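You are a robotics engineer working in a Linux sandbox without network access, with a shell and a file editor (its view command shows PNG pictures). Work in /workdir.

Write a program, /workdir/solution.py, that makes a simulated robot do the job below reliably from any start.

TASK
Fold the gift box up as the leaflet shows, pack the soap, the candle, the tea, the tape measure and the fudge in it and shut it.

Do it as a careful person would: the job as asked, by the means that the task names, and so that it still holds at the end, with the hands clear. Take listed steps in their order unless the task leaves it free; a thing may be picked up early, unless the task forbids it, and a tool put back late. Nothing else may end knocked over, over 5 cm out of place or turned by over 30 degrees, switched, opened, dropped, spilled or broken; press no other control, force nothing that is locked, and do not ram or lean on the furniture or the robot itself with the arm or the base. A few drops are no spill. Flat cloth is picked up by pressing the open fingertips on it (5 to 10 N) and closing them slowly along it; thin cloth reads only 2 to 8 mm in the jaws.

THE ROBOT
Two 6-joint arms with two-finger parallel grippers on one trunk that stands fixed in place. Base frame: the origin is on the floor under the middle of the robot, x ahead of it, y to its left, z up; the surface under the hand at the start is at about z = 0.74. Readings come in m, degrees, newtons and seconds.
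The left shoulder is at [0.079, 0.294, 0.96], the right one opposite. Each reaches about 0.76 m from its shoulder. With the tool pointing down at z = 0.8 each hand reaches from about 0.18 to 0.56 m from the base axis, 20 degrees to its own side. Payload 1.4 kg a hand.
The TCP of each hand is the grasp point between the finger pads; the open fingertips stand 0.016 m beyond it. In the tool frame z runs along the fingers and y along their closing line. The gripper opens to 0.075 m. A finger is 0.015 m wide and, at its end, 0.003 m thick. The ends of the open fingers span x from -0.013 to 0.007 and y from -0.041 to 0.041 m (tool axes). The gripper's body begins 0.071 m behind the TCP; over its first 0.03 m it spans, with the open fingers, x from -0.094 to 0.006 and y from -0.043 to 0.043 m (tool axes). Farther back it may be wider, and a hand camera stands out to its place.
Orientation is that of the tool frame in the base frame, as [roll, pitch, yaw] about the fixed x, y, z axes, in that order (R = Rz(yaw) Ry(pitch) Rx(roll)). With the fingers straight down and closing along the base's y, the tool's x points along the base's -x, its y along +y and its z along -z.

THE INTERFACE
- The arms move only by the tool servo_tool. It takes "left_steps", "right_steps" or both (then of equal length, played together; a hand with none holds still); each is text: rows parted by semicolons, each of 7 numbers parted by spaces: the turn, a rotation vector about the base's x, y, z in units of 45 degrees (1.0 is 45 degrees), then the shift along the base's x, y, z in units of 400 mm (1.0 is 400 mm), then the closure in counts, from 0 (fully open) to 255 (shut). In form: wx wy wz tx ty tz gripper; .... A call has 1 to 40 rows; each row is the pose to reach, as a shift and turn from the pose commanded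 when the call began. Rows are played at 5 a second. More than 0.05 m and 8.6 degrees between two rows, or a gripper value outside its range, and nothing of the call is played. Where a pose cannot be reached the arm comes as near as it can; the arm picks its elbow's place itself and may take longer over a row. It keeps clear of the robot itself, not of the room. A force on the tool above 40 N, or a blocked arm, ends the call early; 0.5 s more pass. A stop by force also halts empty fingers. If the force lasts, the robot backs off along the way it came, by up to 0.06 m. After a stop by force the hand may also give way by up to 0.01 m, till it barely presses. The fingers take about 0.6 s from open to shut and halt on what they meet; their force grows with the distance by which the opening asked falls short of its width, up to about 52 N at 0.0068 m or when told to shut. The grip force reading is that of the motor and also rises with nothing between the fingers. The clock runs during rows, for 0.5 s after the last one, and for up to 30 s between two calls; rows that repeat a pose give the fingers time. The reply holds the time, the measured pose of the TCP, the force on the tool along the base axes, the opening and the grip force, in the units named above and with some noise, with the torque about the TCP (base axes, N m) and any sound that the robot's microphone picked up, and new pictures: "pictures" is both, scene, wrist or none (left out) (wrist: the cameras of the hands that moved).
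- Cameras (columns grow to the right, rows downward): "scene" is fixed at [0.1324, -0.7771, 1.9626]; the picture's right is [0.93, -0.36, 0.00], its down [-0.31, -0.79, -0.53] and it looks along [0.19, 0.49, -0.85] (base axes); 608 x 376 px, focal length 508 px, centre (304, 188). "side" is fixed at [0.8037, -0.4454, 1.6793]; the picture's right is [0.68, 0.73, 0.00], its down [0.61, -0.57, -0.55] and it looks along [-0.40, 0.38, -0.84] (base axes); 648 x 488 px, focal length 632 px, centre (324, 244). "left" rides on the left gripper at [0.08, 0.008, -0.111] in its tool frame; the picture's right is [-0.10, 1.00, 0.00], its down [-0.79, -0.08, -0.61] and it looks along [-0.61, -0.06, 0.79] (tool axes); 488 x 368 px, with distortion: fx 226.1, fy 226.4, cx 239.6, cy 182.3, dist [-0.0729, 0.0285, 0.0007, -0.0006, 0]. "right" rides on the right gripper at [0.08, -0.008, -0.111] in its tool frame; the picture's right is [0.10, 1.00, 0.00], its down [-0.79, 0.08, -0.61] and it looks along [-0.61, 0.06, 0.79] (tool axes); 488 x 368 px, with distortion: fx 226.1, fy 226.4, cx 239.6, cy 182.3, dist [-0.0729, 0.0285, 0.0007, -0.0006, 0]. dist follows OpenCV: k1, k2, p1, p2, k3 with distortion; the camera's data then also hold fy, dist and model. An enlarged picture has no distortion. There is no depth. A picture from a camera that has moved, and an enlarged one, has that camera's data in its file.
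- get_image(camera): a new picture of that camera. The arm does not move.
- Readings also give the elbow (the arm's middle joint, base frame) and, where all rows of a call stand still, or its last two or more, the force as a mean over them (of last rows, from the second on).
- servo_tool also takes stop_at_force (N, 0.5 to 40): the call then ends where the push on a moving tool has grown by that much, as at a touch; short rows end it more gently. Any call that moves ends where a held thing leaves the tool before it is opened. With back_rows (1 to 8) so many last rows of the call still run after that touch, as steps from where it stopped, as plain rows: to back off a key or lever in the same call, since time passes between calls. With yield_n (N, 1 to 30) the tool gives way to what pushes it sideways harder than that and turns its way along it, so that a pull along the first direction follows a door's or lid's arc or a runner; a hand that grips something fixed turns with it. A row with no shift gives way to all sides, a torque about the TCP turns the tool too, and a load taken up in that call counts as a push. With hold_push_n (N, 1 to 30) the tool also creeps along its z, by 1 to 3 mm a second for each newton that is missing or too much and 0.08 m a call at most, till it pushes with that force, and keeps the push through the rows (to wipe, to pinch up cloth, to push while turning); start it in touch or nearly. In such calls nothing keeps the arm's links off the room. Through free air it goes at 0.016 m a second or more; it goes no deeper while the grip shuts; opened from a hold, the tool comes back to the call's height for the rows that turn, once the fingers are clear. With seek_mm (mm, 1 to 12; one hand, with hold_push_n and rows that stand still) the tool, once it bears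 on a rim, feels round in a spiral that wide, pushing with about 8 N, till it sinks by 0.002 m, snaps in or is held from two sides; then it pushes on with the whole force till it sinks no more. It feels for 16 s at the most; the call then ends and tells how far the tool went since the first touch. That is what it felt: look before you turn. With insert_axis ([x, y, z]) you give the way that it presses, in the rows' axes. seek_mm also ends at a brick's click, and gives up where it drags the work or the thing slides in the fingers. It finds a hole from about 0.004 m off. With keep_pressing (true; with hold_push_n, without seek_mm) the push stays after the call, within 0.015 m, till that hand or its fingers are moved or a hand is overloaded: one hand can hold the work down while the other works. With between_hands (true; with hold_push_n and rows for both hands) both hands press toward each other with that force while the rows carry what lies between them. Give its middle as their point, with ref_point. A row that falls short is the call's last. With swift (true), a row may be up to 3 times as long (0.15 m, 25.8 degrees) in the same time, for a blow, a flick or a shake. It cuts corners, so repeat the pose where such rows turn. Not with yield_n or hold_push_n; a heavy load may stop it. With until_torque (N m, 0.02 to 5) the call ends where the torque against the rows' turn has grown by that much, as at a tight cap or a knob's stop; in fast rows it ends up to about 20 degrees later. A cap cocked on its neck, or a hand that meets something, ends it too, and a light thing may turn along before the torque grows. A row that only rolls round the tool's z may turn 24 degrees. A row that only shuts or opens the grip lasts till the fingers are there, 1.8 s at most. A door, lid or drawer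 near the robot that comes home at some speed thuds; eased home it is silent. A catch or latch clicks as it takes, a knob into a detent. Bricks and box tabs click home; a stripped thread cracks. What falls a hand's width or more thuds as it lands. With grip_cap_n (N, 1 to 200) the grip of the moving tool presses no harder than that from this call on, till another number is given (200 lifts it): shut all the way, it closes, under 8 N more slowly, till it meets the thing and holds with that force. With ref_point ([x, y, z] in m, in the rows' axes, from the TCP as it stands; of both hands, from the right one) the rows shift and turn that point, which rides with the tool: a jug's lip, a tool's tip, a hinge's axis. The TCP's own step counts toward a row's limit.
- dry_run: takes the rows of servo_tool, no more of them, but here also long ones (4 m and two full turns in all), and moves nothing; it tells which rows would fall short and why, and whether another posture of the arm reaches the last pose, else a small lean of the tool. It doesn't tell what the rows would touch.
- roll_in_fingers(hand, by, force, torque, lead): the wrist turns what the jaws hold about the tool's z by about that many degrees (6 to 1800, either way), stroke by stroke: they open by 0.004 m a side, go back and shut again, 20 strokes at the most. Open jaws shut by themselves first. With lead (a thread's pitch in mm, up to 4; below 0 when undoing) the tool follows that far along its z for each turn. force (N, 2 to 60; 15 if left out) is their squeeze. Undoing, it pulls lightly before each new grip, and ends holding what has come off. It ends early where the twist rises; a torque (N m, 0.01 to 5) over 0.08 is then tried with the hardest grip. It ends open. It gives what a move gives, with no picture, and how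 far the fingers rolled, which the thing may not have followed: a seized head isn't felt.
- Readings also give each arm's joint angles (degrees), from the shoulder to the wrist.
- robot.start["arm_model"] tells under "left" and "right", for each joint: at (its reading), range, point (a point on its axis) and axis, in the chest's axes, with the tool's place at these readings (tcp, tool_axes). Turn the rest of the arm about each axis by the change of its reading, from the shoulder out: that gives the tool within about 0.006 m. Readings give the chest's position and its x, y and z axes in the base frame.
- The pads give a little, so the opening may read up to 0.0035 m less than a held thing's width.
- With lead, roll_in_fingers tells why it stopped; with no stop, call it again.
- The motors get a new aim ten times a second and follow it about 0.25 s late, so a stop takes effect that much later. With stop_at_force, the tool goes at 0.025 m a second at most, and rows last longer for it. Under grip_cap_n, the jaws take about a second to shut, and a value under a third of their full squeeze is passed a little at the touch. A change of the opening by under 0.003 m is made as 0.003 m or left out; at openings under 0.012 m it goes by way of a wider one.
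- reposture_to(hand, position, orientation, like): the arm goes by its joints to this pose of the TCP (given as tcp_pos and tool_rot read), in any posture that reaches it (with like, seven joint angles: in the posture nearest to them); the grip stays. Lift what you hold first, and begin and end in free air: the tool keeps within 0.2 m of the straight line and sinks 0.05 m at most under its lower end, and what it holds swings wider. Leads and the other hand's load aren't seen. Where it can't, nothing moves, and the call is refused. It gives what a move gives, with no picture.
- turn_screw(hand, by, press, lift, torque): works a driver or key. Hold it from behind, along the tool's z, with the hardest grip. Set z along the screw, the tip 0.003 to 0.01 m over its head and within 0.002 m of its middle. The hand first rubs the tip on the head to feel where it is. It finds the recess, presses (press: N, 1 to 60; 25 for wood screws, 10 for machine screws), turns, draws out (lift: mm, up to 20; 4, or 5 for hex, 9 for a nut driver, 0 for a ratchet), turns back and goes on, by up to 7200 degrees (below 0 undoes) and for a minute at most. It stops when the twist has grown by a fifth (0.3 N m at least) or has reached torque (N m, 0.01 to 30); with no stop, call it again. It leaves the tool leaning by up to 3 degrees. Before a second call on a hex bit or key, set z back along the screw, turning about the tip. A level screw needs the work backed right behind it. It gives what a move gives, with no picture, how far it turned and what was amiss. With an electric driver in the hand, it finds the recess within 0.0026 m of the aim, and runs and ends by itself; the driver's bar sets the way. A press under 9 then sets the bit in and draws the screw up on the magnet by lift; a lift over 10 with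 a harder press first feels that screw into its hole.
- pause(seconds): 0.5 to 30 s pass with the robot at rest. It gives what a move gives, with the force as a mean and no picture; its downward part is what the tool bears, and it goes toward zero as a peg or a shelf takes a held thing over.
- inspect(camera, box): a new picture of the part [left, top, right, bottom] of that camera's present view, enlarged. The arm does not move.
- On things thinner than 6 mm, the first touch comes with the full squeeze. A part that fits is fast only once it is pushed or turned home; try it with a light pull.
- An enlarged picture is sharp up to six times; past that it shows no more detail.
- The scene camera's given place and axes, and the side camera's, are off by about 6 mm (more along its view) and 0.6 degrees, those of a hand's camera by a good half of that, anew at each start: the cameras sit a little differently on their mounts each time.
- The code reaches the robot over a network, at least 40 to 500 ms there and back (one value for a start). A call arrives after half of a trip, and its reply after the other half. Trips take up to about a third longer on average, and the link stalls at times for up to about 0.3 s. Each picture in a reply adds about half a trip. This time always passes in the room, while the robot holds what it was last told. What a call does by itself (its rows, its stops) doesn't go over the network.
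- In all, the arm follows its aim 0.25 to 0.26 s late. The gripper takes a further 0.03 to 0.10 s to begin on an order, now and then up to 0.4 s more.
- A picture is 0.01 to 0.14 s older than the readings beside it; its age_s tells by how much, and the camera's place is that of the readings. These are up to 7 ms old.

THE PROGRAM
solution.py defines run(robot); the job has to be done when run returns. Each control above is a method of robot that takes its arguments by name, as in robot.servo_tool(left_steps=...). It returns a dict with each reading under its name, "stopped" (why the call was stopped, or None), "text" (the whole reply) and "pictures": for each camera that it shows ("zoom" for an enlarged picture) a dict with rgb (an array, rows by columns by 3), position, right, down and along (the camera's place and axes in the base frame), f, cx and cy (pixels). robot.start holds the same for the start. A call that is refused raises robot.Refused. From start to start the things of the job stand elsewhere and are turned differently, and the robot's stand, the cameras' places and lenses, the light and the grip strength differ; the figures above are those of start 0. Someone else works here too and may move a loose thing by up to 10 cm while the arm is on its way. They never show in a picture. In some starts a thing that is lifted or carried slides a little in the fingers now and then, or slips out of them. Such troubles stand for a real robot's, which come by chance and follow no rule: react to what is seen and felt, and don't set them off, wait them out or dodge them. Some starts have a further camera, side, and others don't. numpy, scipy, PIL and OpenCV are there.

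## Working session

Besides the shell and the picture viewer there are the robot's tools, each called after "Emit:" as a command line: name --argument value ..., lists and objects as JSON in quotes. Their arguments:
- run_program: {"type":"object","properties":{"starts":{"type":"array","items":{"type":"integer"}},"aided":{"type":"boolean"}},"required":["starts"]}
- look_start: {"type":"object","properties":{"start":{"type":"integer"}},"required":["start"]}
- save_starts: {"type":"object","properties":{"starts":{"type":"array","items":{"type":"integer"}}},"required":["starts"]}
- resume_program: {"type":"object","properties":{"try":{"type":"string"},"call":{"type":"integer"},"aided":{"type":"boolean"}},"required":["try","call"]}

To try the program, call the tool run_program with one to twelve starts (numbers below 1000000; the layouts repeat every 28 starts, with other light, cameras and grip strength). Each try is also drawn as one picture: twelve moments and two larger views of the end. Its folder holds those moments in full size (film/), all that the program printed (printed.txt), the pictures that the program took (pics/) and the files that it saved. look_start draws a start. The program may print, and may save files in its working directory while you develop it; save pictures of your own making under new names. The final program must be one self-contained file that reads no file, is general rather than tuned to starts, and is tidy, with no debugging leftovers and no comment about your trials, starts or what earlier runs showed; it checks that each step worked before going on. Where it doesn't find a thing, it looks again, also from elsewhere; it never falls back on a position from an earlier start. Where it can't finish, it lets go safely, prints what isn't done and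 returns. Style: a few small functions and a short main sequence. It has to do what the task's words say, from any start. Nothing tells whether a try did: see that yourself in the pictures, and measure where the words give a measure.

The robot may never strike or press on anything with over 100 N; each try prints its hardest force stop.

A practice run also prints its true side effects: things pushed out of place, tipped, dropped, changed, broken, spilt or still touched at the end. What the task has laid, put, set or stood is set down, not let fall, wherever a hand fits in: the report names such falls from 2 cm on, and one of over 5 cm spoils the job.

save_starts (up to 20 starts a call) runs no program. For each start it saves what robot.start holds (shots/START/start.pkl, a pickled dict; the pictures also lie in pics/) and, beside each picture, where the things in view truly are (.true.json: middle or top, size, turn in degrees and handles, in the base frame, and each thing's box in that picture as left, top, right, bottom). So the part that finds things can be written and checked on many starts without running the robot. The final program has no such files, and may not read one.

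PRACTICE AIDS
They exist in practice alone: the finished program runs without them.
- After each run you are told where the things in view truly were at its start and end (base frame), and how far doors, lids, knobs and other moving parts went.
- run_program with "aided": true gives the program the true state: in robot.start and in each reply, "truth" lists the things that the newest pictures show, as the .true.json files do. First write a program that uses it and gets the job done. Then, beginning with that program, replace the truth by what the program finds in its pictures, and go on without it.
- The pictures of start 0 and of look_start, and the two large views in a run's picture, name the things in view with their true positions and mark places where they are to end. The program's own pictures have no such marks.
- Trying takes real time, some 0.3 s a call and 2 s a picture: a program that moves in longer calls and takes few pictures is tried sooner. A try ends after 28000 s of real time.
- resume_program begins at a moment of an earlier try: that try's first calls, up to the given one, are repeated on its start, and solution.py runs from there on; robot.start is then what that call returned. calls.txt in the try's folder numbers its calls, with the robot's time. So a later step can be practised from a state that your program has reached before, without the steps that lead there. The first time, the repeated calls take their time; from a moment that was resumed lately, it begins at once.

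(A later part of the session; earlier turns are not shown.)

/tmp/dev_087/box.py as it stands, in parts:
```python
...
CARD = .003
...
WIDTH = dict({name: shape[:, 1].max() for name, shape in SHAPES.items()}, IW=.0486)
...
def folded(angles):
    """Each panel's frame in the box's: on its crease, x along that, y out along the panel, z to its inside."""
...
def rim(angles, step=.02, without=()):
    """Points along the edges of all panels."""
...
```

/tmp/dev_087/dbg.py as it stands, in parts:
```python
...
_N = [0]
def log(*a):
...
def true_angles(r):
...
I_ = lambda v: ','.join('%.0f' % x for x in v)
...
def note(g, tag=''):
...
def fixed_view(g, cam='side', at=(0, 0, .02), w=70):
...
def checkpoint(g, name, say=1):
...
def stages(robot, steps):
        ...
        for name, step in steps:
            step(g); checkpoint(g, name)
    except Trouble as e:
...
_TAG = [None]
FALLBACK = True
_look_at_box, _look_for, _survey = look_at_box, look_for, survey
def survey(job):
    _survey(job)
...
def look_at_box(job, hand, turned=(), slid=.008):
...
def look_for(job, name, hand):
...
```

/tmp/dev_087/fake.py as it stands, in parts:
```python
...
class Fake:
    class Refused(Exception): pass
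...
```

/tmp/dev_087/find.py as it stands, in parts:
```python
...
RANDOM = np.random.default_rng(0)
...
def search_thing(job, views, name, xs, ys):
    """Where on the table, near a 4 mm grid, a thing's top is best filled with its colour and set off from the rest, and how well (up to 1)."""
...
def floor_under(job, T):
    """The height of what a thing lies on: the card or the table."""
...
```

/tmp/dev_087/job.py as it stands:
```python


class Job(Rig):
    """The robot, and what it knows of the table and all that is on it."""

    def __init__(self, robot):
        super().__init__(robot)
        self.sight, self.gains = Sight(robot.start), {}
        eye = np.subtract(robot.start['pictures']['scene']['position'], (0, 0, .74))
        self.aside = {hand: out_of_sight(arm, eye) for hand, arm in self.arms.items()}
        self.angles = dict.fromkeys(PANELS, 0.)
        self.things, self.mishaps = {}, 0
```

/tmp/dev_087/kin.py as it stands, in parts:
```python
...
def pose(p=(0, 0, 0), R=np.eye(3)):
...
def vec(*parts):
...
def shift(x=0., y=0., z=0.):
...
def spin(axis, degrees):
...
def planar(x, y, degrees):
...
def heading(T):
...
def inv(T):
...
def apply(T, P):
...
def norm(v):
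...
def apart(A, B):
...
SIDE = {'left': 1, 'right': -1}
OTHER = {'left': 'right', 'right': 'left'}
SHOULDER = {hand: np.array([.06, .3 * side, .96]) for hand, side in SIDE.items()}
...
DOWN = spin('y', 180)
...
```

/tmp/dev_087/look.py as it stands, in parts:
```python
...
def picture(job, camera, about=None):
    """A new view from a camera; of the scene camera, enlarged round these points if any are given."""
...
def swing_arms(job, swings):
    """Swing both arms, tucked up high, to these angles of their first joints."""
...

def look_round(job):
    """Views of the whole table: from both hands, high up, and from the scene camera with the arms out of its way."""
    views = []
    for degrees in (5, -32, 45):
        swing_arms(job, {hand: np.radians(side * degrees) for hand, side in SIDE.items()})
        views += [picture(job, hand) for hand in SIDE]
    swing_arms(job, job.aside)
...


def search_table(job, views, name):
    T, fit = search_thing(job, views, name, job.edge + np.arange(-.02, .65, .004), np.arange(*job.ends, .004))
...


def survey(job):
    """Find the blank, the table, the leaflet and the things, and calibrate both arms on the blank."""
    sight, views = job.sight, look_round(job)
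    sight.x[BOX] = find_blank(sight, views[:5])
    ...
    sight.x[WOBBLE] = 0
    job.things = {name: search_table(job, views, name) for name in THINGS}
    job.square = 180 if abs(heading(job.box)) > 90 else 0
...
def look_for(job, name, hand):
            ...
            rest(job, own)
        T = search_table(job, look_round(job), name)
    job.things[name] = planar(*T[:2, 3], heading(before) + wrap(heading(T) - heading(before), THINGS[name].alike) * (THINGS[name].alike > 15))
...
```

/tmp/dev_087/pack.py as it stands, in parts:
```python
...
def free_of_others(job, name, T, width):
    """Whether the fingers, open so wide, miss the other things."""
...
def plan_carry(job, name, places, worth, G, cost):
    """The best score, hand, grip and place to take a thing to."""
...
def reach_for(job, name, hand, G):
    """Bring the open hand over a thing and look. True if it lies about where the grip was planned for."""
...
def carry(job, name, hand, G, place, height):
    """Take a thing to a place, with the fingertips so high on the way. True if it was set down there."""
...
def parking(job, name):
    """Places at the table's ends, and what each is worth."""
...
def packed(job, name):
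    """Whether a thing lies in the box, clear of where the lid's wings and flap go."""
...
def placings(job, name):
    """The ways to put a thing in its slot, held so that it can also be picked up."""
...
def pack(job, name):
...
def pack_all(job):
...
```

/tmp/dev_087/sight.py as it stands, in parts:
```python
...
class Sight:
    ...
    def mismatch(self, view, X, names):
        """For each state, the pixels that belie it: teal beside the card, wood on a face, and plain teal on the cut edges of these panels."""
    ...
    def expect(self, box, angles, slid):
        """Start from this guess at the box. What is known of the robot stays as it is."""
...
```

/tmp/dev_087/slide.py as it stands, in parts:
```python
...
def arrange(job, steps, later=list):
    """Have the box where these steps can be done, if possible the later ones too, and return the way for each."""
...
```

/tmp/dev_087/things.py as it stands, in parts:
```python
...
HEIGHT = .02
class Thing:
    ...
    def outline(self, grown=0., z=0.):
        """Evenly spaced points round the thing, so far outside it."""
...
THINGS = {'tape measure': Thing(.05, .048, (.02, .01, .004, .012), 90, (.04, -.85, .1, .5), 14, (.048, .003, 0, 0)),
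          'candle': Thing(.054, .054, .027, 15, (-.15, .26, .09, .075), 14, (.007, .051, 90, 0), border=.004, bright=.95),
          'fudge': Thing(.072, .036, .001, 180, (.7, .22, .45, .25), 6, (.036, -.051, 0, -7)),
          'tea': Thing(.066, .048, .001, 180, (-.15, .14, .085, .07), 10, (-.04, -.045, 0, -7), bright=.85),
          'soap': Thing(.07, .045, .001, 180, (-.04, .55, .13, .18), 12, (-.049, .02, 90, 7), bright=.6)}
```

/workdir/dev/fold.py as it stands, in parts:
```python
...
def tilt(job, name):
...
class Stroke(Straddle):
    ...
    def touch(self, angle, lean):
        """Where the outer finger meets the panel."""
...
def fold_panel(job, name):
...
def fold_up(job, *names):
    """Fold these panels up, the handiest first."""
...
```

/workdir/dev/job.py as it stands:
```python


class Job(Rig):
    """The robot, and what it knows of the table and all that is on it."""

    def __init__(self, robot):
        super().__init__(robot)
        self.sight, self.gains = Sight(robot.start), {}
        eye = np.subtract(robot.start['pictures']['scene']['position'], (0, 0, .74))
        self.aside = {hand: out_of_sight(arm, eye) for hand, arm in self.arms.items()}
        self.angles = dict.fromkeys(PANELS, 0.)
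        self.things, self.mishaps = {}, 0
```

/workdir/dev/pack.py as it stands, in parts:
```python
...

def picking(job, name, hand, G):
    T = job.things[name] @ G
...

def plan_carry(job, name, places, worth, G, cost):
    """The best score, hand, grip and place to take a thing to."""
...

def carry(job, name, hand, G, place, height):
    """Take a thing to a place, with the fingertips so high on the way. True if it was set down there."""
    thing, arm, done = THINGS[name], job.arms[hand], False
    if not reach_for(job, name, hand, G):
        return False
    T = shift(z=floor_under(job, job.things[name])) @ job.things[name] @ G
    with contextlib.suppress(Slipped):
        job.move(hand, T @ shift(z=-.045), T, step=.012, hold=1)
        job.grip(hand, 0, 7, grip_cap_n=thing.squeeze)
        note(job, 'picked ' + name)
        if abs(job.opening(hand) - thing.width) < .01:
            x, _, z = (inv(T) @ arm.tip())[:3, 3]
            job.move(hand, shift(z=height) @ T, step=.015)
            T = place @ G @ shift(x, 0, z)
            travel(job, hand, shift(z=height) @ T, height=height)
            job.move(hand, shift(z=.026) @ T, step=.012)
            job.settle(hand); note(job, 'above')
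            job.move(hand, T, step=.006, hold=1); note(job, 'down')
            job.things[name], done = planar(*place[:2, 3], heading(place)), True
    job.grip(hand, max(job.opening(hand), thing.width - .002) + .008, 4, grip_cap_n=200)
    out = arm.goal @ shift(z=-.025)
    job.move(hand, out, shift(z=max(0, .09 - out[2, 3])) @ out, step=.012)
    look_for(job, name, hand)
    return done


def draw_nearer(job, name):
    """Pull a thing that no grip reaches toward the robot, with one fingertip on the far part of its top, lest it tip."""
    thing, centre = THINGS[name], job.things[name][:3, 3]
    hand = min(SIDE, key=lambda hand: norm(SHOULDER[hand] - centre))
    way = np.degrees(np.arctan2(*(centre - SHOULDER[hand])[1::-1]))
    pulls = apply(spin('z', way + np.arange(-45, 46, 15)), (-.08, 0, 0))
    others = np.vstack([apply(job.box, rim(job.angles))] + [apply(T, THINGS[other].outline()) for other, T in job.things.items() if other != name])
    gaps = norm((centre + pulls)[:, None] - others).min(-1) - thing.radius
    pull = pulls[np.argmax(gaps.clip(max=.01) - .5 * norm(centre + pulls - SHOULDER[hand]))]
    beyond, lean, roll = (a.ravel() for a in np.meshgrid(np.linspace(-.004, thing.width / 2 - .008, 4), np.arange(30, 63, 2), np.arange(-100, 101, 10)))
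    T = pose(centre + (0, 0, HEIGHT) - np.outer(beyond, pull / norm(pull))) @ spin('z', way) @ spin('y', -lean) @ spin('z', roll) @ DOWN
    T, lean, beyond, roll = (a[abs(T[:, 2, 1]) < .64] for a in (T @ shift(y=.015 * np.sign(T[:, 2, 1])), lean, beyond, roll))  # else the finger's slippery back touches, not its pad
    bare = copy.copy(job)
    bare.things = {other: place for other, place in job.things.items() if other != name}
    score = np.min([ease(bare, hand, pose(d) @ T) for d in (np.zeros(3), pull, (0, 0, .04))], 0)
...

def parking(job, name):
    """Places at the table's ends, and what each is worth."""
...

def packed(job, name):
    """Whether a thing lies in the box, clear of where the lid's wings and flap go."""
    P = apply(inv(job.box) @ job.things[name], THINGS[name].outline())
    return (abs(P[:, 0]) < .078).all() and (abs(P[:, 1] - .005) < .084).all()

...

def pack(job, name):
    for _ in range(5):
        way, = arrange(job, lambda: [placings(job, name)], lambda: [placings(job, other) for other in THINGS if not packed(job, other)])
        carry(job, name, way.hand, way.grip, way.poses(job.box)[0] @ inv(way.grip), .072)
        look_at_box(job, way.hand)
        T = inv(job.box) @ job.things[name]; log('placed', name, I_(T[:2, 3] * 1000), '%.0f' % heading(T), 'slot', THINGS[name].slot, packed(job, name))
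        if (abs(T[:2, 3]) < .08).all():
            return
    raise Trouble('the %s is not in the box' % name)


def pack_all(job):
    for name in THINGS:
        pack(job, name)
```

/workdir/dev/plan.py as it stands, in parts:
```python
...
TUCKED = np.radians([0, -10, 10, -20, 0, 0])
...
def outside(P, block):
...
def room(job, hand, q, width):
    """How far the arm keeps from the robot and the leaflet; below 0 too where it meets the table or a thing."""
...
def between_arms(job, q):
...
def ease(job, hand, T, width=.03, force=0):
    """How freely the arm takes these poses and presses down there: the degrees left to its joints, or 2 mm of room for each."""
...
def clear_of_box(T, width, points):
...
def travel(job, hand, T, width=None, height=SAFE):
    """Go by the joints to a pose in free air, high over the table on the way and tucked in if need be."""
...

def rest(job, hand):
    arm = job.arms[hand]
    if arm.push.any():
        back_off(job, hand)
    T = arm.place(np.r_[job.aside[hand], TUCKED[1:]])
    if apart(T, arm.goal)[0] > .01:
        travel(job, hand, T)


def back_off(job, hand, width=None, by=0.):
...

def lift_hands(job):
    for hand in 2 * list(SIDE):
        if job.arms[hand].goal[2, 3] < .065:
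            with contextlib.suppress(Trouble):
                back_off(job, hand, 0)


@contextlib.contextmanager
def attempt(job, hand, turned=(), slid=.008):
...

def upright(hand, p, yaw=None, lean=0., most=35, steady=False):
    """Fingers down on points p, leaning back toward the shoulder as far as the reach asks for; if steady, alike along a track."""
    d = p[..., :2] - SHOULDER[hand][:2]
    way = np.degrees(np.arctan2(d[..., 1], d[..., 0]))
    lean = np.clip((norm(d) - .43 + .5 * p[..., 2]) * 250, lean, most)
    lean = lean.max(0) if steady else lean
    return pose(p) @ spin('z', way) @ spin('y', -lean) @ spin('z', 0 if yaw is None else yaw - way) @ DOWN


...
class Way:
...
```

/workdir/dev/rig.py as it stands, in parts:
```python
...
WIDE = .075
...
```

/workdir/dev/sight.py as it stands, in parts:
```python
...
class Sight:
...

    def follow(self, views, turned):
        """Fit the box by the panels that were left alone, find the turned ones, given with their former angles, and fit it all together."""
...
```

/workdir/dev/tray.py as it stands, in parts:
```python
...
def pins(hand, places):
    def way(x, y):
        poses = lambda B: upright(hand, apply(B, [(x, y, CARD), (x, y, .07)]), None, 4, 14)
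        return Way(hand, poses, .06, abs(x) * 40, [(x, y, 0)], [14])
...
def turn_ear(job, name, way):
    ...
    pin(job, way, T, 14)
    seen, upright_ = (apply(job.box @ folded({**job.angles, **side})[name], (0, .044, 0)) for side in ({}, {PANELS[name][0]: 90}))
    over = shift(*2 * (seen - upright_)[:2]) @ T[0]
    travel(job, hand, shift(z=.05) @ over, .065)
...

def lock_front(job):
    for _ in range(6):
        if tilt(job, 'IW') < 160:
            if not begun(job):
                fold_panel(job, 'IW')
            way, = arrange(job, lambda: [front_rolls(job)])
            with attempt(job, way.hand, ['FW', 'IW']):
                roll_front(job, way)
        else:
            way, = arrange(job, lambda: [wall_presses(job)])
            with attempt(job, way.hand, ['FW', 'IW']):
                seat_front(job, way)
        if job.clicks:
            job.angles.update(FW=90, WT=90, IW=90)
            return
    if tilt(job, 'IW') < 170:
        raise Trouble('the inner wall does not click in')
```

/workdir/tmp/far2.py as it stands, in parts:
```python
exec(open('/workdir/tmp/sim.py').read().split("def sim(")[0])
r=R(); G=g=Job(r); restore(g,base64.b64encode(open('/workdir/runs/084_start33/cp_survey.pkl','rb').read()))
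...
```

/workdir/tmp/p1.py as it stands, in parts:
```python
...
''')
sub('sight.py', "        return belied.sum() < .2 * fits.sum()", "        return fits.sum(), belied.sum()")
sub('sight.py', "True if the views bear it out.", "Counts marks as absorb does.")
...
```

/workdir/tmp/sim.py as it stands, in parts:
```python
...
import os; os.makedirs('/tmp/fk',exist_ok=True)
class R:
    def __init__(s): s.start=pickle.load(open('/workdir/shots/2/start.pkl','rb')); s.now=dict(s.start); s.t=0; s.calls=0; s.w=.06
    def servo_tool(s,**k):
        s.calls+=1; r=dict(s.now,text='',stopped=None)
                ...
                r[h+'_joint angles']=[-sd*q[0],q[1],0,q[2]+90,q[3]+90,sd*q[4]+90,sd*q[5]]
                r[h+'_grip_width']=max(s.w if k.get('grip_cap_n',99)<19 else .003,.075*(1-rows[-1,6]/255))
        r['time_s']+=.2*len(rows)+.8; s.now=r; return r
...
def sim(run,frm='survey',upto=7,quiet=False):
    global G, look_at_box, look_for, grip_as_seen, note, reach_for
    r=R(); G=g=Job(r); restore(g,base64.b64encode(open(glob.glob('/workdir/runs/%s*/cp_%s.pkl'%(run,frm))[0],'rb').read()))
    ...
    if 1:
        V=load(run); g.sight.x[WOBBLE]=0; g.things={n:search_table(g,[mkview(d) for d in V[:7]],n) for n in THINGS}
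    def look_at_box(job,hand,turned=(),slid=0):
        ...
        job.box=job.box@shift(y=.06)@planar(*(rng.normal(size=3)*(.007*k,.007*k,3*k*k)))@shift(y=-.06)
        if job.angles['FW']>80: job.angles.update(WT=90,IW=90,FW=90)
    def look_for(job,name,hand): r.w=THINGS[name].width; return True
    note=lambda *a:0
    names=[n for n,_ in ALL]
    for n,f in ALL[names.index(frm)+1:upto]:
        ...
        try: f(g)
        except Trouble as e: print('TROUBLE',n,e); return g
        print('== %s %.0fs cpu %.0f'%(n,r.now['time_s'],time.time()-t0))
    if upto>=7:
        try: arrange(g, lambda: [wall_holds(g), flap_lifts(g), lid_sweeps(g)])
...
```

```bash
cd /workdir; cp -r dev /tmp/dev_088pre; cat > dev/lid.py <<'EOF'


# ---------------------------------------------------------------- shutting the lid

HANDOVER = 150
SPRUNG = {'BW': 52, 'LID': 52}

# The lid's swing, the outer fingertip's place before the flap's crease, its push on the flap, the other's on the lid, and the hand's lean.
TUCK = [(162, -.008, 8, 1.5, 20), (162, -.008, 10, 1.5, 20), (170, -.008, 10, 2, 20), (170, -.002, 0, 5, 20), (176, .004, 0, 6, 0),
        (181, .005, 0, 8, -6), (181, .005, 0, 12, -6)]


def swung(job, angle):
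    """The panels' frames with the lid swung up so far from the table, 180 being shut."""
    back = np.interp(angle, (0, 40, 95, 130, 150, 180), (0, 27, 62, 80, 85, 88))
    return folded({**job.angles, 'BW': back, 'LID': angle - back})


def swing(job):
    return job.angles['BW'] + job.angles['LID']


def wall_holds(job):
    ways = []
    for yaw, slant in itertools.product((0, 180), (-24, -12, 0, 12, 24)):
        T = shift(0, WALL, .027) @ spin('y', slant) @ spin('z', yaw) @ DOWN
        ways.append(Way(job.front, np.array([T, shift(z=.055) @ T]), .04, abs(slant) * .1, [(0, WALL, 0)], [8]))
    return ways


def flap_hold(job, angle, yaw, slant):
    return swung(job, angle)['LF'] @ shift(y=.017) @ spin('x', 90) @ spin('z', yaw) @ spin('y', slant)


def flap_lifts(job):
    ways = []
    for yaw, slant, top in itertools.product((0, 180), (-30, -15, 0, 15, 30), (63, 54, 45)):
        T = np.array([flap_hold(job, angle, yaw, slant) for angle in (0, top / 2, top)])
        ways.append(Way(OTHER[job.front], np.r_[T, T[:2] @ shift(z=-.05)], .04, abs(slant) * .1 + (63 - top) * .3, grip=(yaw, slant), top=top))
    return ways


def from_behind(tip, lean, yaw, slant):
    return pose(tip) @ spin('x', -lean) @ spin('y', slant) @ spin('z', yaw) @ DOWN


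def behind_lid(job, B, angle, grip):
    """The shut fingers on the lid's outside. They slide toward its crease as it comes over, which keeps the box from tipping."""
    L = swung(job, angle)['LID']
    along, lean = np.interp(angle, (0, 100, HANDOVER), (.148, .148, .08)), np.interp(angle, (30, 90), (42, 30))
    tip = apply(L, (0, along, -CARD / 2 - .003 * np.cos(np.radians(angle / 2))))
    return B @ from_behind(tip, lean, *grip), 0, np.r_[.2 / along * np.clip(angle / HANDOVER, 0, 1) * (B @ L)[:3, 2], 0, 0, 0]


def behind_box(B, grip, gap, force=0., height=.032):
    return B @ from_behind((0, .098 + gap, height), 30, *grip), 0, np.r_[-force * B[:3, 1], 0, 0, 0]


def lid_sweeps(job):
    ways, first = [], max(6, swing(job) - 33)
    for grip in itertools.product((0, 90, 180, 270), (-30, -15, 0, 15, 30)):
        T = np.array([behind_lid(job, np.eye(4), max(first, angle), grip)[0] for angle in (6, 45, 90, 120, HANDOVER)] + [behind_box(np.eye(4), grip, 0)[0]])
        ways.append(Way(OTHER[job.front], np.r_[T, T[:2] @ shift(z=-.06)], 0, abs(grip[1]) * .05, grip=grip, first=first))
    return ways


def astride_edge(job, B, grip, angle, out, tuck=0., press=1.5, lean=20):
    """The open hand across the lid's front edge: one fingertip on the lid, the other before the flap, so far out from its crease."""
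    L = B @ swung(job, angle)['LID'] @ shift(0, WIDTH['LID'] + out - .07, -CARD / 2)
    T = L @ spin('x', lean) @ shift(y=WIDE / 2) @ spin('y', grip[1]) @ spin('z', grip[0])
    return T, WIDE, wrench(T, (apply(L @ spin('x', lean), (0, WIDE, 0)), -tuck * L[:3, 1]), (L[:3, 3], press * L[:3, 2]))


def flap_tucks(job):
    ways = []
    for grip in itertools.product((0, 180), (-30, -15, 0, 15, 30)):
        T = np.array([astride_edge(job, np.eye(4), grip, *key)[0] for key in (TUCK[-1], TUCK[2], (HANDOVER, .036))])
        ways.append(Way(job.front, np.r_[T, shift(z=.04) @ T[-1:]], WIDE, abs(grip[1]) * .1, forces=[12], grip=grip))
    return ways


def hold_wall(job, way):
    T, above = way.poses(job.box)
    travel(job, way.hand, above, way.width)
    job.move(way.hand, T, step=.012)
    job.grip(way.hand, 0, 5, grip_cap_n=40)
    job.play(way.hand, [(T, 0, down(force)) for force in (2, 4, 6, 6)])
    note(job, 'holds wall')


def leave_wall(job, hand):
    arm = job.arms[hand]
    job.play(hand, [(arm.goal, 0, FREE)] * 2 + [(arm.goal, .03, FREE)] * 3, grip_cap_n=200)
    job.move(hand, shift(z=.035) @ arm.goal, pose(job.box[:3, :3] @ (0, -.1, .06)) @ arm.goal, step=.015)


def raise_lid(job, hold, way):
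    """Lift the lid by its flap, so that it stays high enough for a fingertip to get under it."""
    T = np.array([job.box @ flap_hold(job, angle, *way.grip) for angle in np.arange(swing(job), way.top + 1, 3)])
    rest(job, way.hand)
    hold_wall(job, hold)
    travel(job, way.hand, T[0] @ shift(z=-.055), .04)
    job.move(way.hand, T[0], step=.012)
    job.grip(way.hand, 0, 5, grip_cap_n=20)
    job.angles.update(BW=22, LID=5)
    job.play(way.hand, [(P, 0, FREE) for P in T] + [(T[-1], 0, FREE)] * 3); note(job, 'lifted')
    job.play(way.hand, [(P, 0, FREE) for P in T[:int(.35 * len(T)):-2]])
    back_off(job, way.hand, .05, .055)
    leave_wall(job, hold.hand)


def sweep_lid(job, way, hold=None):
    """Push the lid up and over. Till it stands, the other hand holds the box by its front wall."""
    hand, angles = way.hand, np.arange(way.first, HANDOVER + 1, 3)
    rows = [behind_lid(job, job.box, angle, way.grip) for angle in angles]
    behind, stands = pose(.06 * job.box[:3, 1]) @ rows[0][0], (angles < 118).sum()
    if hold:
        hold_wall(job, hold)
    travel(job, hand, shift(z=.08 * bool(hold)) @ behind, 0, height=.07)
    job.move(hand, behind, rows[0][0], step=.02)
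    job.play(hand, rows[:stands]); note(job, 'swept')
    job.angles.update(SPRUNG)
    if hold:
        leave_wall(job, hold.hand)
    rest(job, OTHER[hand])
    job.play(hand, rows[stands:]); note(job, 'swept')


def tuck_flap(job, way, sweep):
    """One hand takes the lid over, folds the flap in and lowers it behind the front wall, while the other backs the box."""
    hand, B, flap = way.hand, job.box, np.radians(job.angles['LF'])
    edge = functools.partial(astride_edge, job, B, way.grip)
    meets, clear = .025 / np.tan(flap) + .002, .04 * np.cos(flap) + .016
    travel(job, hand, shift(z=.04) @ edge(HANDOVER, clear)[0], WIDE, height=.12)
    job.play(hand, job.line(hand, edge(HANDOVER, clear)[0], step=.01) + [edge(angle, clear) for angle in np.linspace(HANDOVER, 162, 6)])
    note(job, 'taken over'); fixed_view(job, at=(0, -.05, .08), w=100)
    job.move(sweep.hand, shift(z=.02) @ job.arms[sweep.hand].goal, behind_box(B, sweep.grip, .02, 0, .085)[0], behind_box(B, sweep.grip, .015)[0], step=.02)
    keys = [(162, clear, 0, 1.5, 20), (162, meets, 0, 1.5, 20)] + TUCK
    for k, (a, b) in enumerate(zip(keys, keys[1:])):
        steps = np.linspace(a, b, 7)[1:]
        job.play_together({hand: [edge(*key) for key in steps], sweep.hand: [behind_box(B, sweep.grip, 0, key[2]) for key in steps]})
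        note(job, 'key %d' % k)
        if k in (3, 4, 7): fixed_view(job, at=(0, -.05, .06), w=100)
    shut = edge(180, .005, 0, 0, -6)[0]
    job.play(hand, [edge(180, .005, 0, press, -6) for press in (8, 4, 0)] + job.line(hand, shift(z=.05) @ shut, step=.008, hold=2)); note(job, 'up')
    job.move(sweep.hand, behind_box(B, sweep.grip, .02)[0], behind_box(B, sweep.grip, .03, 0, .09)[0], step=.015)


def find_lid(job):
    """With the arms out of the way, see whether the lid has stayed shut or how far it has sprung back."""
    for hand in SIDE:
        rest(job, hand)
    states = [{**job.angles, 'BW': back, 'LID': lid} for back, lid in ((22, 5), (40, 25), (52, 52), (70, 70), (88, 90))]
    view = picture(job, 'scene', apply(job.box, np.vstack([rim(angles) for angles in states])))
    job.angles = job.sight.likeliest(view, job.box, states)
    look_at_box(job, job.front, {name: job.angles[name] for name in SPRUNG}, .015)


def shut_lid(job):
    for tries in range(7):
        if swing(job) > 170:
            return
        if swing(job) < 18:
            fold_up(job, *[name for name in ('LLW', 'RLW') if job.angles[name] < 83])
            hold, lift, *_ = arrange(job, lambda: [wall_holds(job), flap_lifts(job), lid_sweeps(job), flap_tucks(job)])
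            log('lift', lift.grip, lift.top)
            with attempt(job, lift.hand, SPRUNG):
                raise_lid(job, hold, lift)
            continue
        sweep, tuck, *hold = arrange(job, lambda: [lid_sweeps(job), flap_tucks(job)] + [wall_holds(job)] * (swing(job) < 80))
        log('sweep', sweep.grip, 'tuck', tuck.grip); checkpoint(job, str(_N[0]), 0); log('BEFORE SWEEP', _N[0])
        try:
            sweep_lid(job, sweep, *hold)
            tuck_flap(job, tuck, sweep)
        except Trouble as trouble:
            log('trying again:', str(trouble)[:60])
            lift_hands(job)
        find_lid(job)
        fixed_view(job, at=(0, 0, .04), w=100); log(true_angles(job.now))
        if tries > 1: break
    if swing(job) < 170:
        raise Trouble('the lid does not stay shut')
EOF
cat > tmp/p.py <<'EOF'
exec(open('/workdir/tmp/ed.py').read())
sub('sight.py', '''    def follow(self, views, turned):''', '''    def likeliest(self, view, box, states):
        """Of these sets of angles, the one that a picture belies least."""
        X = []
        for angles in states:
            self.expect(box, angles, .01)
            X.append(self.x.copy())
        view.x = self.x
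        counts = self.mismatch(view, np.array(X), ['LF']); log('  lid', I_(counts))
        return states[counts.argmin()]

    def follow(self, views, turned):''')
sub('plan.py', '''def lift_hands(job):
    for hand in 2 * list(SIDE):
        if job.arms[hand].goal[2, 3] < .065:
            with contextlib.suppress(Trouble):
                back_off(job, hand, 0)
''', '''def lift_hands(job):
    """After trouble: let go, and draw the hands away from whatever they touch."""
    for hand, arm in job.arms.items():
        for _ in range(2 * (not resting(job, hand))):
            with contextlib.suppress(Trouble):
                back_off(job, hand, 0, .05 * (arm.goal[2, 3] > .065))
                break
''')
sub('plan.py', '''def rest(job, hand):
    arm = job.arms[hand]
    if arm.push.any():
        back_off(job, hand)
    T = arm.place(np.r_[job.aside[hand], TUCKED[1:]])
    if apart(T, arm.goal)[0] > .01:
        travel(job, hand, T)
''', '''def rest_pose(job, hand):
    return job.arms[hand].place(np.r_[job.aside[hand], TUCKED[1:]])


def resting(job, hand):
    return apart(rest_pose(job, hand), job.arms[hand].goal)[0] < .025


def rest(job, hand):
    if job.arms[hand].push.any():
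        back_off(job, hand)
    if not resting(job, hand):
        travel(job, hand, rest_pose(job, hand))
''')
cut('tray.py', 'def lock_front(job):', '''    if tilt(job, 'IW') < 170:''', '''def lock_front(job):
    for _ in range(6):
        if job.clicks:
            break
        if tilt(job, 'IW') < 160:
            if not begun(job):
                fold_panel(job, 'IW')
            way, = arrange(job, lambda: [front_rolls(job)])
            with attempt(job, way.hand, ['FW', 'IW']):
                roll_front(job, way)
        else:
            way, = arrange(job, lambda: [wall_presses(job)])
            with attempt(job, way.hand, ['FW', 'IW']):
                seat_front(job, way)
    if job.clicks:
        job.angles.update(FW=90, WT=90, IW=90)
''')
sub('tray.py', 'seen, upright_ = ', 'seen, stood = ')
sub('tray.py', '(seen - upright_)', '(seen - stood)')
sub('look.py', '''def look_round(job):
    """Views of the whole table: from both hands, high up, and from the scene camera with the arms out of its way."""
    views = []
    for degrees in (5, -32, 45):
        swing_arms(job, {hand: np.radians(side * degrees) for hand, side in SIDE.items()})
''', '''def look_round(job, aside=0):
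    """Views of the whole table: from both hands, high up, and from the scene camera with the arms out of its way."""
    views = []
    for degrees in (5, -32, 45):
        swing_arms(job, {hand: np.radians(side * (degrees + aside)) for hand, side in SIDE.items()})
''')
cut('look.py', 'def search_table(job, views, name):', 'def survey(job):', '''def search_table(job, name, views=()):
    """Find a thing anywhere on the table: in these views, else in new ones, from other places each time."""
    for aside in (0, 12, 24):
        T, fit = search_thing(job, views or look_round(job, aside), name, job.edge + np.arange(-.02, .65, .004), np.arange(*job.ends, .004))
        log('  found', name, I_(T[:2, 3] * 1000), '%.0f fit %.2f' % (heading(T), fit))
        if fit > .4:
            return T
        views = ()
    raise Trouble('the %s is nowhere to be seen' % name)


''')
sub('look.py', "sight, views = job.sight, look_round(job)", "sight, views = job.sight, look_round(job, 10 * job.mishaps)")
sub('look.py', "search_table(job, views, name) for name", "search_table(job, name, views) for name")
sub('look.py', "T = search_table(job, look_round(job), name)", "T = search_table(job, name)")
cut('pack.py', 'def picking(job, name, hand, G):', 'def plan_carry(', '''def opening_for(job, name):
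    """How wide to open the jaws round a thing: in the box there is little room."""
    return THINGS[name].width + .013 if floor_under(job, job.things[name]) else WIDE


def picking(job, name, hand, G):
    T, width, card = job.things[name] @ G, opening_for(job, name), apply(job.box, rim(job.angles, .01))
    free = free_of_others(job, name, T, width - .005) & [clear_of_box(P, width, card) > .001 for P in T]
    return np.min([ease(job, hand, P, WIDE) for P in (T, T @ shift(z=-.08), shift(z=.06) @ T)], 0) - 10 * ~free


''')
cut('pack.py', 'def carry(job, name, hand, G, place, height):', 'def parking(job, name):', '''def carry(job, name, hand, G, place, height):
    """Take a thing to a place, with the fingertips so high on the way. True if it was set down there."""
    thing, arm, done = THINGS[name], job.arms[hand], False
    if not reach_for(job, name, hand, G):
        return False
    T = shift(z=floor_under(job, job.things[name])) @ job.things[name] @ G
    try:
        job.move(hand, T @ shift(z=-.045), T, step=.012, width=opening_for(job, name), hold=1)
        job.grip(hand, 0, 7, grip_cap_n=thing.squeeze)
        note(job, 'picked ' + name)
        if abs(job.opening(hand) - thing.width) < .01:
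            x, _, z = (inv(T) @ arm.tip())[:3, 3]
            job.move(hand, shift(z=height) @ T, step=.015)
            T = place @ G @ shift(x, 0, z)
            travel(job, hand, shift(z=height) @ T, height=height)
            job.move(hand, shift(z=.026) @ T, step=.012)
            job.settle(hand); note(job, 'above')
            job.move(hand, T, step=.006, hold=1); note(job, 'down')
            job.things[name], done = planar(*place[:2, 3], heading(place)), True
    except Trouble as trouble:
        log('trying again:', str(trouble)[:60])
        if not arm.width and not isinstance(trouble, Slipped):
            with contextlib.suppress(Trouble):
                job.move(hand, shift(z=T[2, 3] - arm.goal[2, 3]) @ arm.goal, step=.006)
    job.grip(hand, min(WIDE, max(job.opening(hand), thing.width - .002) + .008), 4, grip_cap_n=200)
    out = arm.goal @ shift(z=-.025)
    job.move(hand, out, shift(z=max(0, .09 - out[2, 3])) @ out, step=.012)
    look_for(job, name, hand)
    return done


def way_to_draw(job, name, hand):
    """The shift that brings a thing nearer to a shoulder without meeting anything."""
    centre = job.things[name][:3, 3]
    pulls = apply(spin('z', bearing(hand, centre) + np.arange(-45, 46, 15)), (-.08, 0, 0))
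    others = np.vstack([apply(job.box, rim(job.angles))] + [apply(T, THINGS[other].outline()) for other, T in job.things.items() if other != name])
    gaps = norm((centre + pulls)[:, None] - others).min(-1) - THINGS[name].radius
    return pulls[np.argmax(gaps.clip(max=.01) - .5 * norm(centre + pulls - SHOULDER[hand]))]


def pad_on_top(job, name, hand, pull):
    """A pose of the outstretched, rolled hand in which the upper finger's pad lies on a thing and the lower finger hangs beside it."""
    thing, place = THINGS[name], job.things[name]
    half = np.array([thing.length, thing.width]) / 2

    def beside(P):
        P = abs(apply(inv(place), P.reshape(-1, 3))[:, :2]).reshape(*P.shape[:-1], 2) - half + thing.corners.max()
        return norm(P.clip(0)) + P.max(-1).clip(max=0) - thing.corners.max()
    x, y, lean, roll = (a.ravel() for a in np.meshgrid(*np.linspace(-half, half, 15).T, np.arange(44, 63, 3), (-55, -45, -35, 35, 45, 55)))
    pad = apply(place, vec(x, y, HEIGHT))
    T = pose(pad) @ spin('z', bearing(hand, place[:3, 3])) @ spin('y', -lean) @ spin('z', roll) @ DOWN
    half_gap = shift(y=-.015 * np.sign(T[:, 2, 1]))
    lower = apply(T @ half_gap @ half_gap, [(0, 0, 0), (-.008, 0, -.01), (-.015, 0, -.02)])
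    fits = (beside(pad) < -.007) & (beside(pad + .014 * pull / norm(pull)) < 0) & ((beside(lower) > .007) & (lower[..., 2] > .002)).all(-1)
    T, pad, lean = (T @ half_gap)[fits], pad[fits], lean[fits]
    bare = copy.copy(job)
    bare.things = {other: P for other, P in job.things.items() if other != name}
    score = np.min([ease(bare, hand, pose(d) @ T) for d in (np.zeros(3), pull, (0, 0, .04))], 0)
    if not (score > 0).any():
        raise Trouble('the %s is out of reach' % name)
    k = np.argmax(score.clip(max=4) - 99 * (score < 0) - .05 * lean - 1000 * norm(np.cross(pad - place[:3, 3], pull)) + RANDOM.uniform(0, job.mishaps, len(T)))
    log('draw', name, 'score %.1f' % score[k], I_(pull * 1000), I_(apply(inv(place), pad[k]) * 1000), lean[k], roll[fits][k])
    return T[k]


def draw_nearer(job, name):
    """Pull a thing that no grip reaches toward the robot."""
    centre = job.things[name][:3, 3]
    hand = min(SIDE, key=lambda hand: norm(SHOULDER[hand] - centre))
    pull = way_to_draw(job, name, hand)
    T = pad_on_top(job, name, hand, pull)
    if reach_for(job, name, hand, inv(job.things[name]) @ shift(z=.02) @ T):
        T = pose(job.things[name][:3, 3] - centre) @ T
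        job.move(hand, shift(z=.03) @ T, shift(z=.01) @ T, step=.012, width=.03, hold=1)
        job.settle(hand)
        job.press(hand, T, down(4)); note(job, 'on top')
        job.move(hand, pose(pull) @ T, step=.006, push=down(4) + np.r_[25 * pull, 0, 0, 0]); note(job, 'drawn')
        job.things[name] = pose(pull) @ job.things[name]
        job.move(hand, shift(z=.04) @ job.arms[hand].goal, shift(z=.04) @ job.arms[hand].goal @ shift(z=-.04), step=.012)
        job.grip(hand, WIDE, 1)
        look_for(job, name, hand)
        job.mishaps = (job.mishaps + 1) * int(norm(job.things[name][:3, 3] - centre) < .015)


''')
cut('pack.py', 'def pack(job, name):', 'def pack_all(job):', '''def pack(job, name):
    for tries in range(6):
        if packed(job, name, .003 * (tries > 1)):
            return
        way, = arrange(job, lambda: [placings(job, name)], lambda: [placings(job, other) for other in THINGS if not packed(job, other)])
        carry(job, name, way.hand, way.grip, way.poses(job.box)[0] @ inv(way.grip), .072)
        look_at_box(job, way.hand)
        T = inv(job.box) @ job.things[name]; log('placed', name, I_(T[:2, 3] * 1000), '%.0f' % heading(T), 'slot', THINGS[name].slot, packed(job, name))
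    if not packed(job, name, .01):
        raise Trouble('the %s is not in the box' % name)


''')
sub('pack.py', 'def packed(job, name):', 'def packed(job, name, slack=0.):')
sub('pack.py', "return (abs(P[:, 0]) < .078).all() and (abs(P[:, 1] - .005) < .084).all()", "return (abs(P[:, :2] - (0, .005)) < (.079 + slack, .084 + slack)).all()")
sub('plan.py', '''def upright(hand, p, yaw=None, lean=0., most=35, steady=False):
    """Fingers down on points p, leaning back toward the shoulder as far as the reach asks for; if steady, alike along a track."""
    d = p[..., :2] - SHOULDER[hand][:2]
    way = np.degrees(np.arctan2(d[..., 1], d[..., 0]))
    lean = np.clip((norm(d) - .43 + .5 * p[..., 2]) * 250, lean, most)
    lean = lean.max(0) if steady else lean
    return pose(p) @ spin('z', way) @ spin('y', -lean) @ spin('z', 0 if yaw is None else yaw - way) @ DOWN
''', '''def bearing(hand, p):
    d = p - SHOULDER[hand]
    return np.degrees(np.arctan2(d[..., 1], d[..., 0]))


def upright(hand, p, least=0., most=35, steady=False):
    """Fingers down on points p, leaning back toward the shoulder as far as the reach asks for; if steady, alike along a track."""
    lean = np.clip((norm((p - SHOULDER[hand])[..., :2]) - .43 + .5 * p[..., 2]) * 250, least, most)
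    return pose(p) @ spin('z', bearing(hand, p)) @ spin('y', -(lean.max(0) if steady else lean)) @ DOWN
''')
sub('tray.py', "]), None, 4, 14)", "]), 4, 14)")
sub('job.py', '''        self.things, self.mishaps = {}, 0
''', '''        self.things, self.mishaps = {}, 0


def persist(job, step):
    """Do a step. After trouble, take the hands away, look afresh and go on from what is seen."""
    for tries in range(3):
        try:
            if tries and job.things:
                lift_hands(job)
                for hand in SIDE:
                    rest(job, hand)
                look_at_box(job, job.front, slid=.015)
            job.mishaps = tries
            return step(job)
        except Trouble as trouble:
            log('AGAIN', trouble)
            if tries == 2:
                raise
''')
sub('dbg.py', "step(g); checkpoint(g, name)", "persist(g, step); checkpoint(g, name)")
sub('dbg.py', "FALLBACK = True", "FALLBACK = False")
EOF
python3 tmp/p.py; cat tmp/ed.py; grep -n "^import\|^from" dev/kin.py; grep -n "upright(" dev/*.py | cut -c1-150
```

```text
def sub(f,a,b,n=1):
    s=open('/workdir/dev/'+f).read(); assert a in s,(f,a); open('/workdir/dev/'+f,'w').write(s.replace(a,b) if n==0 else s.replace(a,b,n))
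def cut(f,a,b,new):
    s=open('/workdir/dev/'+f).read(); i=s.index(a); j=s.index(b,i) if b else len(s); open('/workdir/dev/'+f,'w').write(s[:i]+new+s[j:])
1:import contextlib
2:import copy
3:import itertools
4:import re
6:import cv2
7:import numpy as np
8:from scipy.ndimage import generate_binary_structure, map_coordinates, minimum_filter
9:from scipy.spatial.transform import Rotation
dev/look.py:51:    T = upright(hand, p) @ spin('x', RANDOM.uniform(-30, 30, n)) @ spin('y', RANDOM.uniform(-25, 25, n)) @ spin('z', RANDOM.uniform(-10
dev/plan.py:169:def upright(hand, p, least=0., most=35, steady=False):
dev/slide.py:26:        T = upright(hand, P, most=40, steady=True)
dev/slide.py:43:    poses = {hand: upright(hand, P, most=40, steady=True) for hand, P in tracks.items()}
dev/tray.py:13:        poses = lambda B: upright(hand, apply(B, [(x, y, CARD), (x, y, .07)]), 4, 14)
```

```bash
cd /workdir; cat > tmp/p.py <<'EOF'
exec(open('/workdir/tmp/ed.py').read())
sub('kin.py', 'import copy\n', 'import copy\nimport functools\n')
cut('pack.py', 'def pack(job, name):', None, '''def pack(job, name):
    for tries in range(6):
        way, = arrange(job, lambda: [placings(job, name)], lambda: [placings(job, other) for other in job.things if not in_box(job, other)])
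        carry(job, name, way.hand, way.grip, way.poses(job.box)[0] @ inv(way.grip), .072)
        look_at_box(job, way.hand)
        T = inv(job.box) @ job.things[name]; log('placed', name, I_(T[:2, 3] * 1000), '%.0f' % heading(T), 'slot', THINGS[name].slot, in_box(job, name))
        if in_box(job, name, .003 * tries):
            return
    raise Trouble('the %s is not in the box' % name)


def pack_all(job):
    for name in list(job.things):
        pack(job, name)
        del job.things[name]
''')
sub('pack.py', 'def packed(job, name, slack=0.):', 'def in_box(job, name, slack=0.):')
sub('job.py', 'if tries and job.things:', 'if tries and job.front:')
sub('job.py', 'self.things, self.mishaps = {}, 0', 'self.things, self.front, self.mishaps = {}, None, 0')
EOF
python3 tmp/p.py; cp tmp/e_all.py tmp/e.py; python3 mk.py; cat tmp/vl.py | head -30; python3 - <<'EOF'
s=open('/workdir/tmp/sim.py').read()
s=s.replace("class R:\n","class R:\n    class Refused(Exception): pass\n")
s=s.replace("r[h+'_grip_width']=max(s.w if k.get('grip_cap_n',99)<19 else .003,.075*(1-rows[-1,6]/255))",
 "r[h+'_grip_width']=max(s.w if k.get('grip_cap_n',99)<19 else .008,.075*(1-rows[-1,6]/255))\n        gap=between_arms(G,{h:G.arms[h].solve(G.arms[h].goal) for h in SIDE})\n        if gap<.015: print('  ?? arm gap %.0f'%(gap*1000), sys._getframe(3).f_code.co_name, sys._getframe(4).f_code.co_name)")
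s=s.replace("search_table(g,[mkview(d) for d in V[:7]],n)","search_table(g,n,[mkview(d) for d in V[:7]])")
s=s.replace("if job.angles['FW']>80: job.angles.update(WT=90,IW=90,FW=90)","if job.angles['FW']>80: job.angles.update(WT=90,IW=90,FW=90); job.clicks=1")
s=s.replace("global G, look_at_box,","global G, find_lid, fixed_view, checkpoint, look_at_box,")
s=s.replace("    note=lambda *a:0\n","""    note=fixed_view=checkpoint=lambda *a,**k:0
    def find_lid(job):
        for h in SIDE: rest(job,h)
        r.lid=getattr(r,'lid',0)+1
        job.angles.update(SPRUNG if r.lid==1 else dict(BW=88,LID=90))
""")
s=s.replace("upto=7","upto=8")
i=s.index("    if upto>=7:"); j=s.index("    return g\nif __name__")
s=s[:i]+s[j:]
open('/workdir/tmp/sim.py','w').write(s)
EOF
time tmp/simall.sh 068_start{2,5,7,9}
```

```text
import sys, pickle, time, glob
_src = ''.join(open('/workdir/' + p).read() for p in open('/workdir/parts.txt').read().split() if p != 'tmp/e.py').replace("open('out.txt', 'w')", "sys.stdout")
exec(compile(_src, 'solution', 'exec'))
def load(run):
    out=[]
    with open(glob.glob('/workdir/runs/%s*/views.pkl'%run)[0],'rb') as f:
        while True:
            try: d=pickle.load(f)
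            except EOFError: return out
            out.append(d)
def mkview(d): return View(d['camera'],dict(d['shot'],rgb=cv2.imdecode(d['png'],1)),d['gains'],d['q'])
def mksight(d):
    S=Sight.__new__(Sight); S.x,S.P,S.mounts=d['x'].copy(),d['P'].copy(),d['mounts']; return S
def draw(sight, view, x=None, k=2, size=(780,588)):
    x=view.x if x is None else x
    im=cv2.resize(np.clip(255*(view.rgb*(1.2,1,.73)/220).clip(0,1)**.8,0,255).astype(np.uint8),None,fx=k,fy=k,interpolation=cv2.INTER_CUBIC)
    m,_=sight.in_view(view,x); uv=sight.edges(view,x,m)[0]
    fits,bad=getattr(view,'fits',()),getattr(view,'belied',())
    for i,p in zip(m,uv): cv2.circle(im,tuple(int(round(v)) for v in ((p+.5)*k-.5)*8),12,(0,255,0) if i in fits else (255,0,0) if i in bad else (255,255,0),-1,cv2.LINE_AA,3)
    return cv2.resize(im,size,interpolation=cv2.INTER_AREA)
def sheet(ims,n=2,name='m'):
    ims=ims+[0*ims[0]]*(-len(ims)%n); cv2.imwrite('/workdir/tmp/%s.png'%name,np.vstack([np.hstack(ims[i:i+n]) for i in range(0,len(ims),n)])[...,::-1])
068_start2 edge 0.344: drags 1 leads 6 draws 1 leeway 0 cpu 34 == shut 1493s cpu 2 
068_start5 edge 0.300: drags 1 leads 5 draws 2 leeway 0 cpu 40 == shut 1541s cpu 3 
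068_start7 edge 0.216: drags 1 leads 4 draws 0 leeway 0 cpu 38 == shut 1467s cpu 3 
068_start9 edge 0.256: drags 0 leads 6 draws 0 leeway 0 cpu 43 == shut 1551s cpu 3 
real	1m26.035s
user	2m34.434s
sys	0m4.861s
```

```bash
cd /workdir; grep -h '??\|^draw\|^lift\|^sweep\|placed' /tmp/sim_068_start{2,5,7,9}.txt | cut -c1-120 | uniq -c | head -70; grep -A12 '== wings' /tmp/sim_068_start2.txt | cut -c1-150 | head -5; python3 tmp/smoke.py 60 300
```

```text
      1 draw fudge score 18.2 -80,2,0 0,-3,20 44 -55
      1 placed tape measure 44,3 -180 slot (0.048, 0.003, 0, 0) True
      1 placed candle 7,51 -90 slot (0.007, 0.051, 90, 0) True
      1 placed fudge 36,-52 -180 slot (0.036, -0.051, 0, -7) True
      1 placed tea -42,-43 -0 slot (-0.04, -0.045, 0, -7) True
      1 placed soap -53,23 91 slot (-0.049, 0.02, 90, 7) True
      1 lift (0, -15) 45
      2 sweep (180, 15) tuck (0, -15)
      1 draw tea score 6.3 -76,25,0 19,-3,20 53 -45
      1 draw tea score 18.5 -77,23,0 19,14,20 44 -45
      1 placed tape measure 44,3 0 slot (0.048, 0.003, 0, 0) True
      1 placed candle 7,51 135 slot (0.007, 0.051, 90, 0) True
      1 placed fudge 36,-52 0 slot (0.036, -0.051, 0, -7) True
      1 placed tea -42,-43 180 slot (-0.04, -0.045, 0, -7) True
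      1 placed soap -53,23 -89 slot (-0.049, 0.02, 90, 7) True
      1 lift (180, -30) 63
      2 sweep (0, -15) tuck (180, 30)
      1 placed tape measure 48,1 90 slot (0.048, 0.003, 0, 0) True
      1 placed candle 6,53 46 slot (0.007, 0.051, 90, 0) True
      1 placed fudge 32,-52 -180 slot (0.036, -0.051, 0, -7) True
      1 placed tea -41,-45 180 slot (-0.04, -0.045, 0, -7) True
      1 placed soap -50,20 -90 slot (-0.049, 0.02, 90, 7) True
      1 lift (180, -15) 54
      2 sweep (0, -15) tuck (180, 30)
      1 placed tape measure 48,6 91 slot (0.048, 0.003, 0, 0) True
      1 placed candle 7,51 150 slot (0.007, 0.051, 90, 0) True
      1 placed fudge 36,-52 -180 slot (0.036, -0.051, 0, -7) True
      1 placed tea -42,-43 180 slot (-0.04, -0.045, 0, -7) True
      1 placed soap -53,23 91 slot (-0.049, 0.02, 90, 7) True
      1 lift (0, -30) 63
      2 sweep (180, 15) tuck (0, -15)
== wings 1162s cpu 9
spot [0.437 0.01 ] 164 score 12.0 (here -99.0)
lead 11/11 by right 87,50,30
placed tape measure 44,3 -180 slot (0.048, 0.003, 0, 0) True
placed candle 7,51 -90 slot (0.007, 0.051, 90, 0) True
 picked tea  | l 466,-209,243 d 237,61,235 F -1,1,0 w 75.0 f 0
  sees 0.88
[52 0s] tea moved -1,-1,0
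park tea left 11.6 402,560
  sees 0.88
[54 0s] tea moved 0,1,1
[56 0s] picked tea  | l 467,-209,243 d 238,60,235 F -1,1,0 w 75.0 f 0
  sees 0.88
[59 0s] tea moved -1,-1,-1
park tea left 11.6 402,560
```

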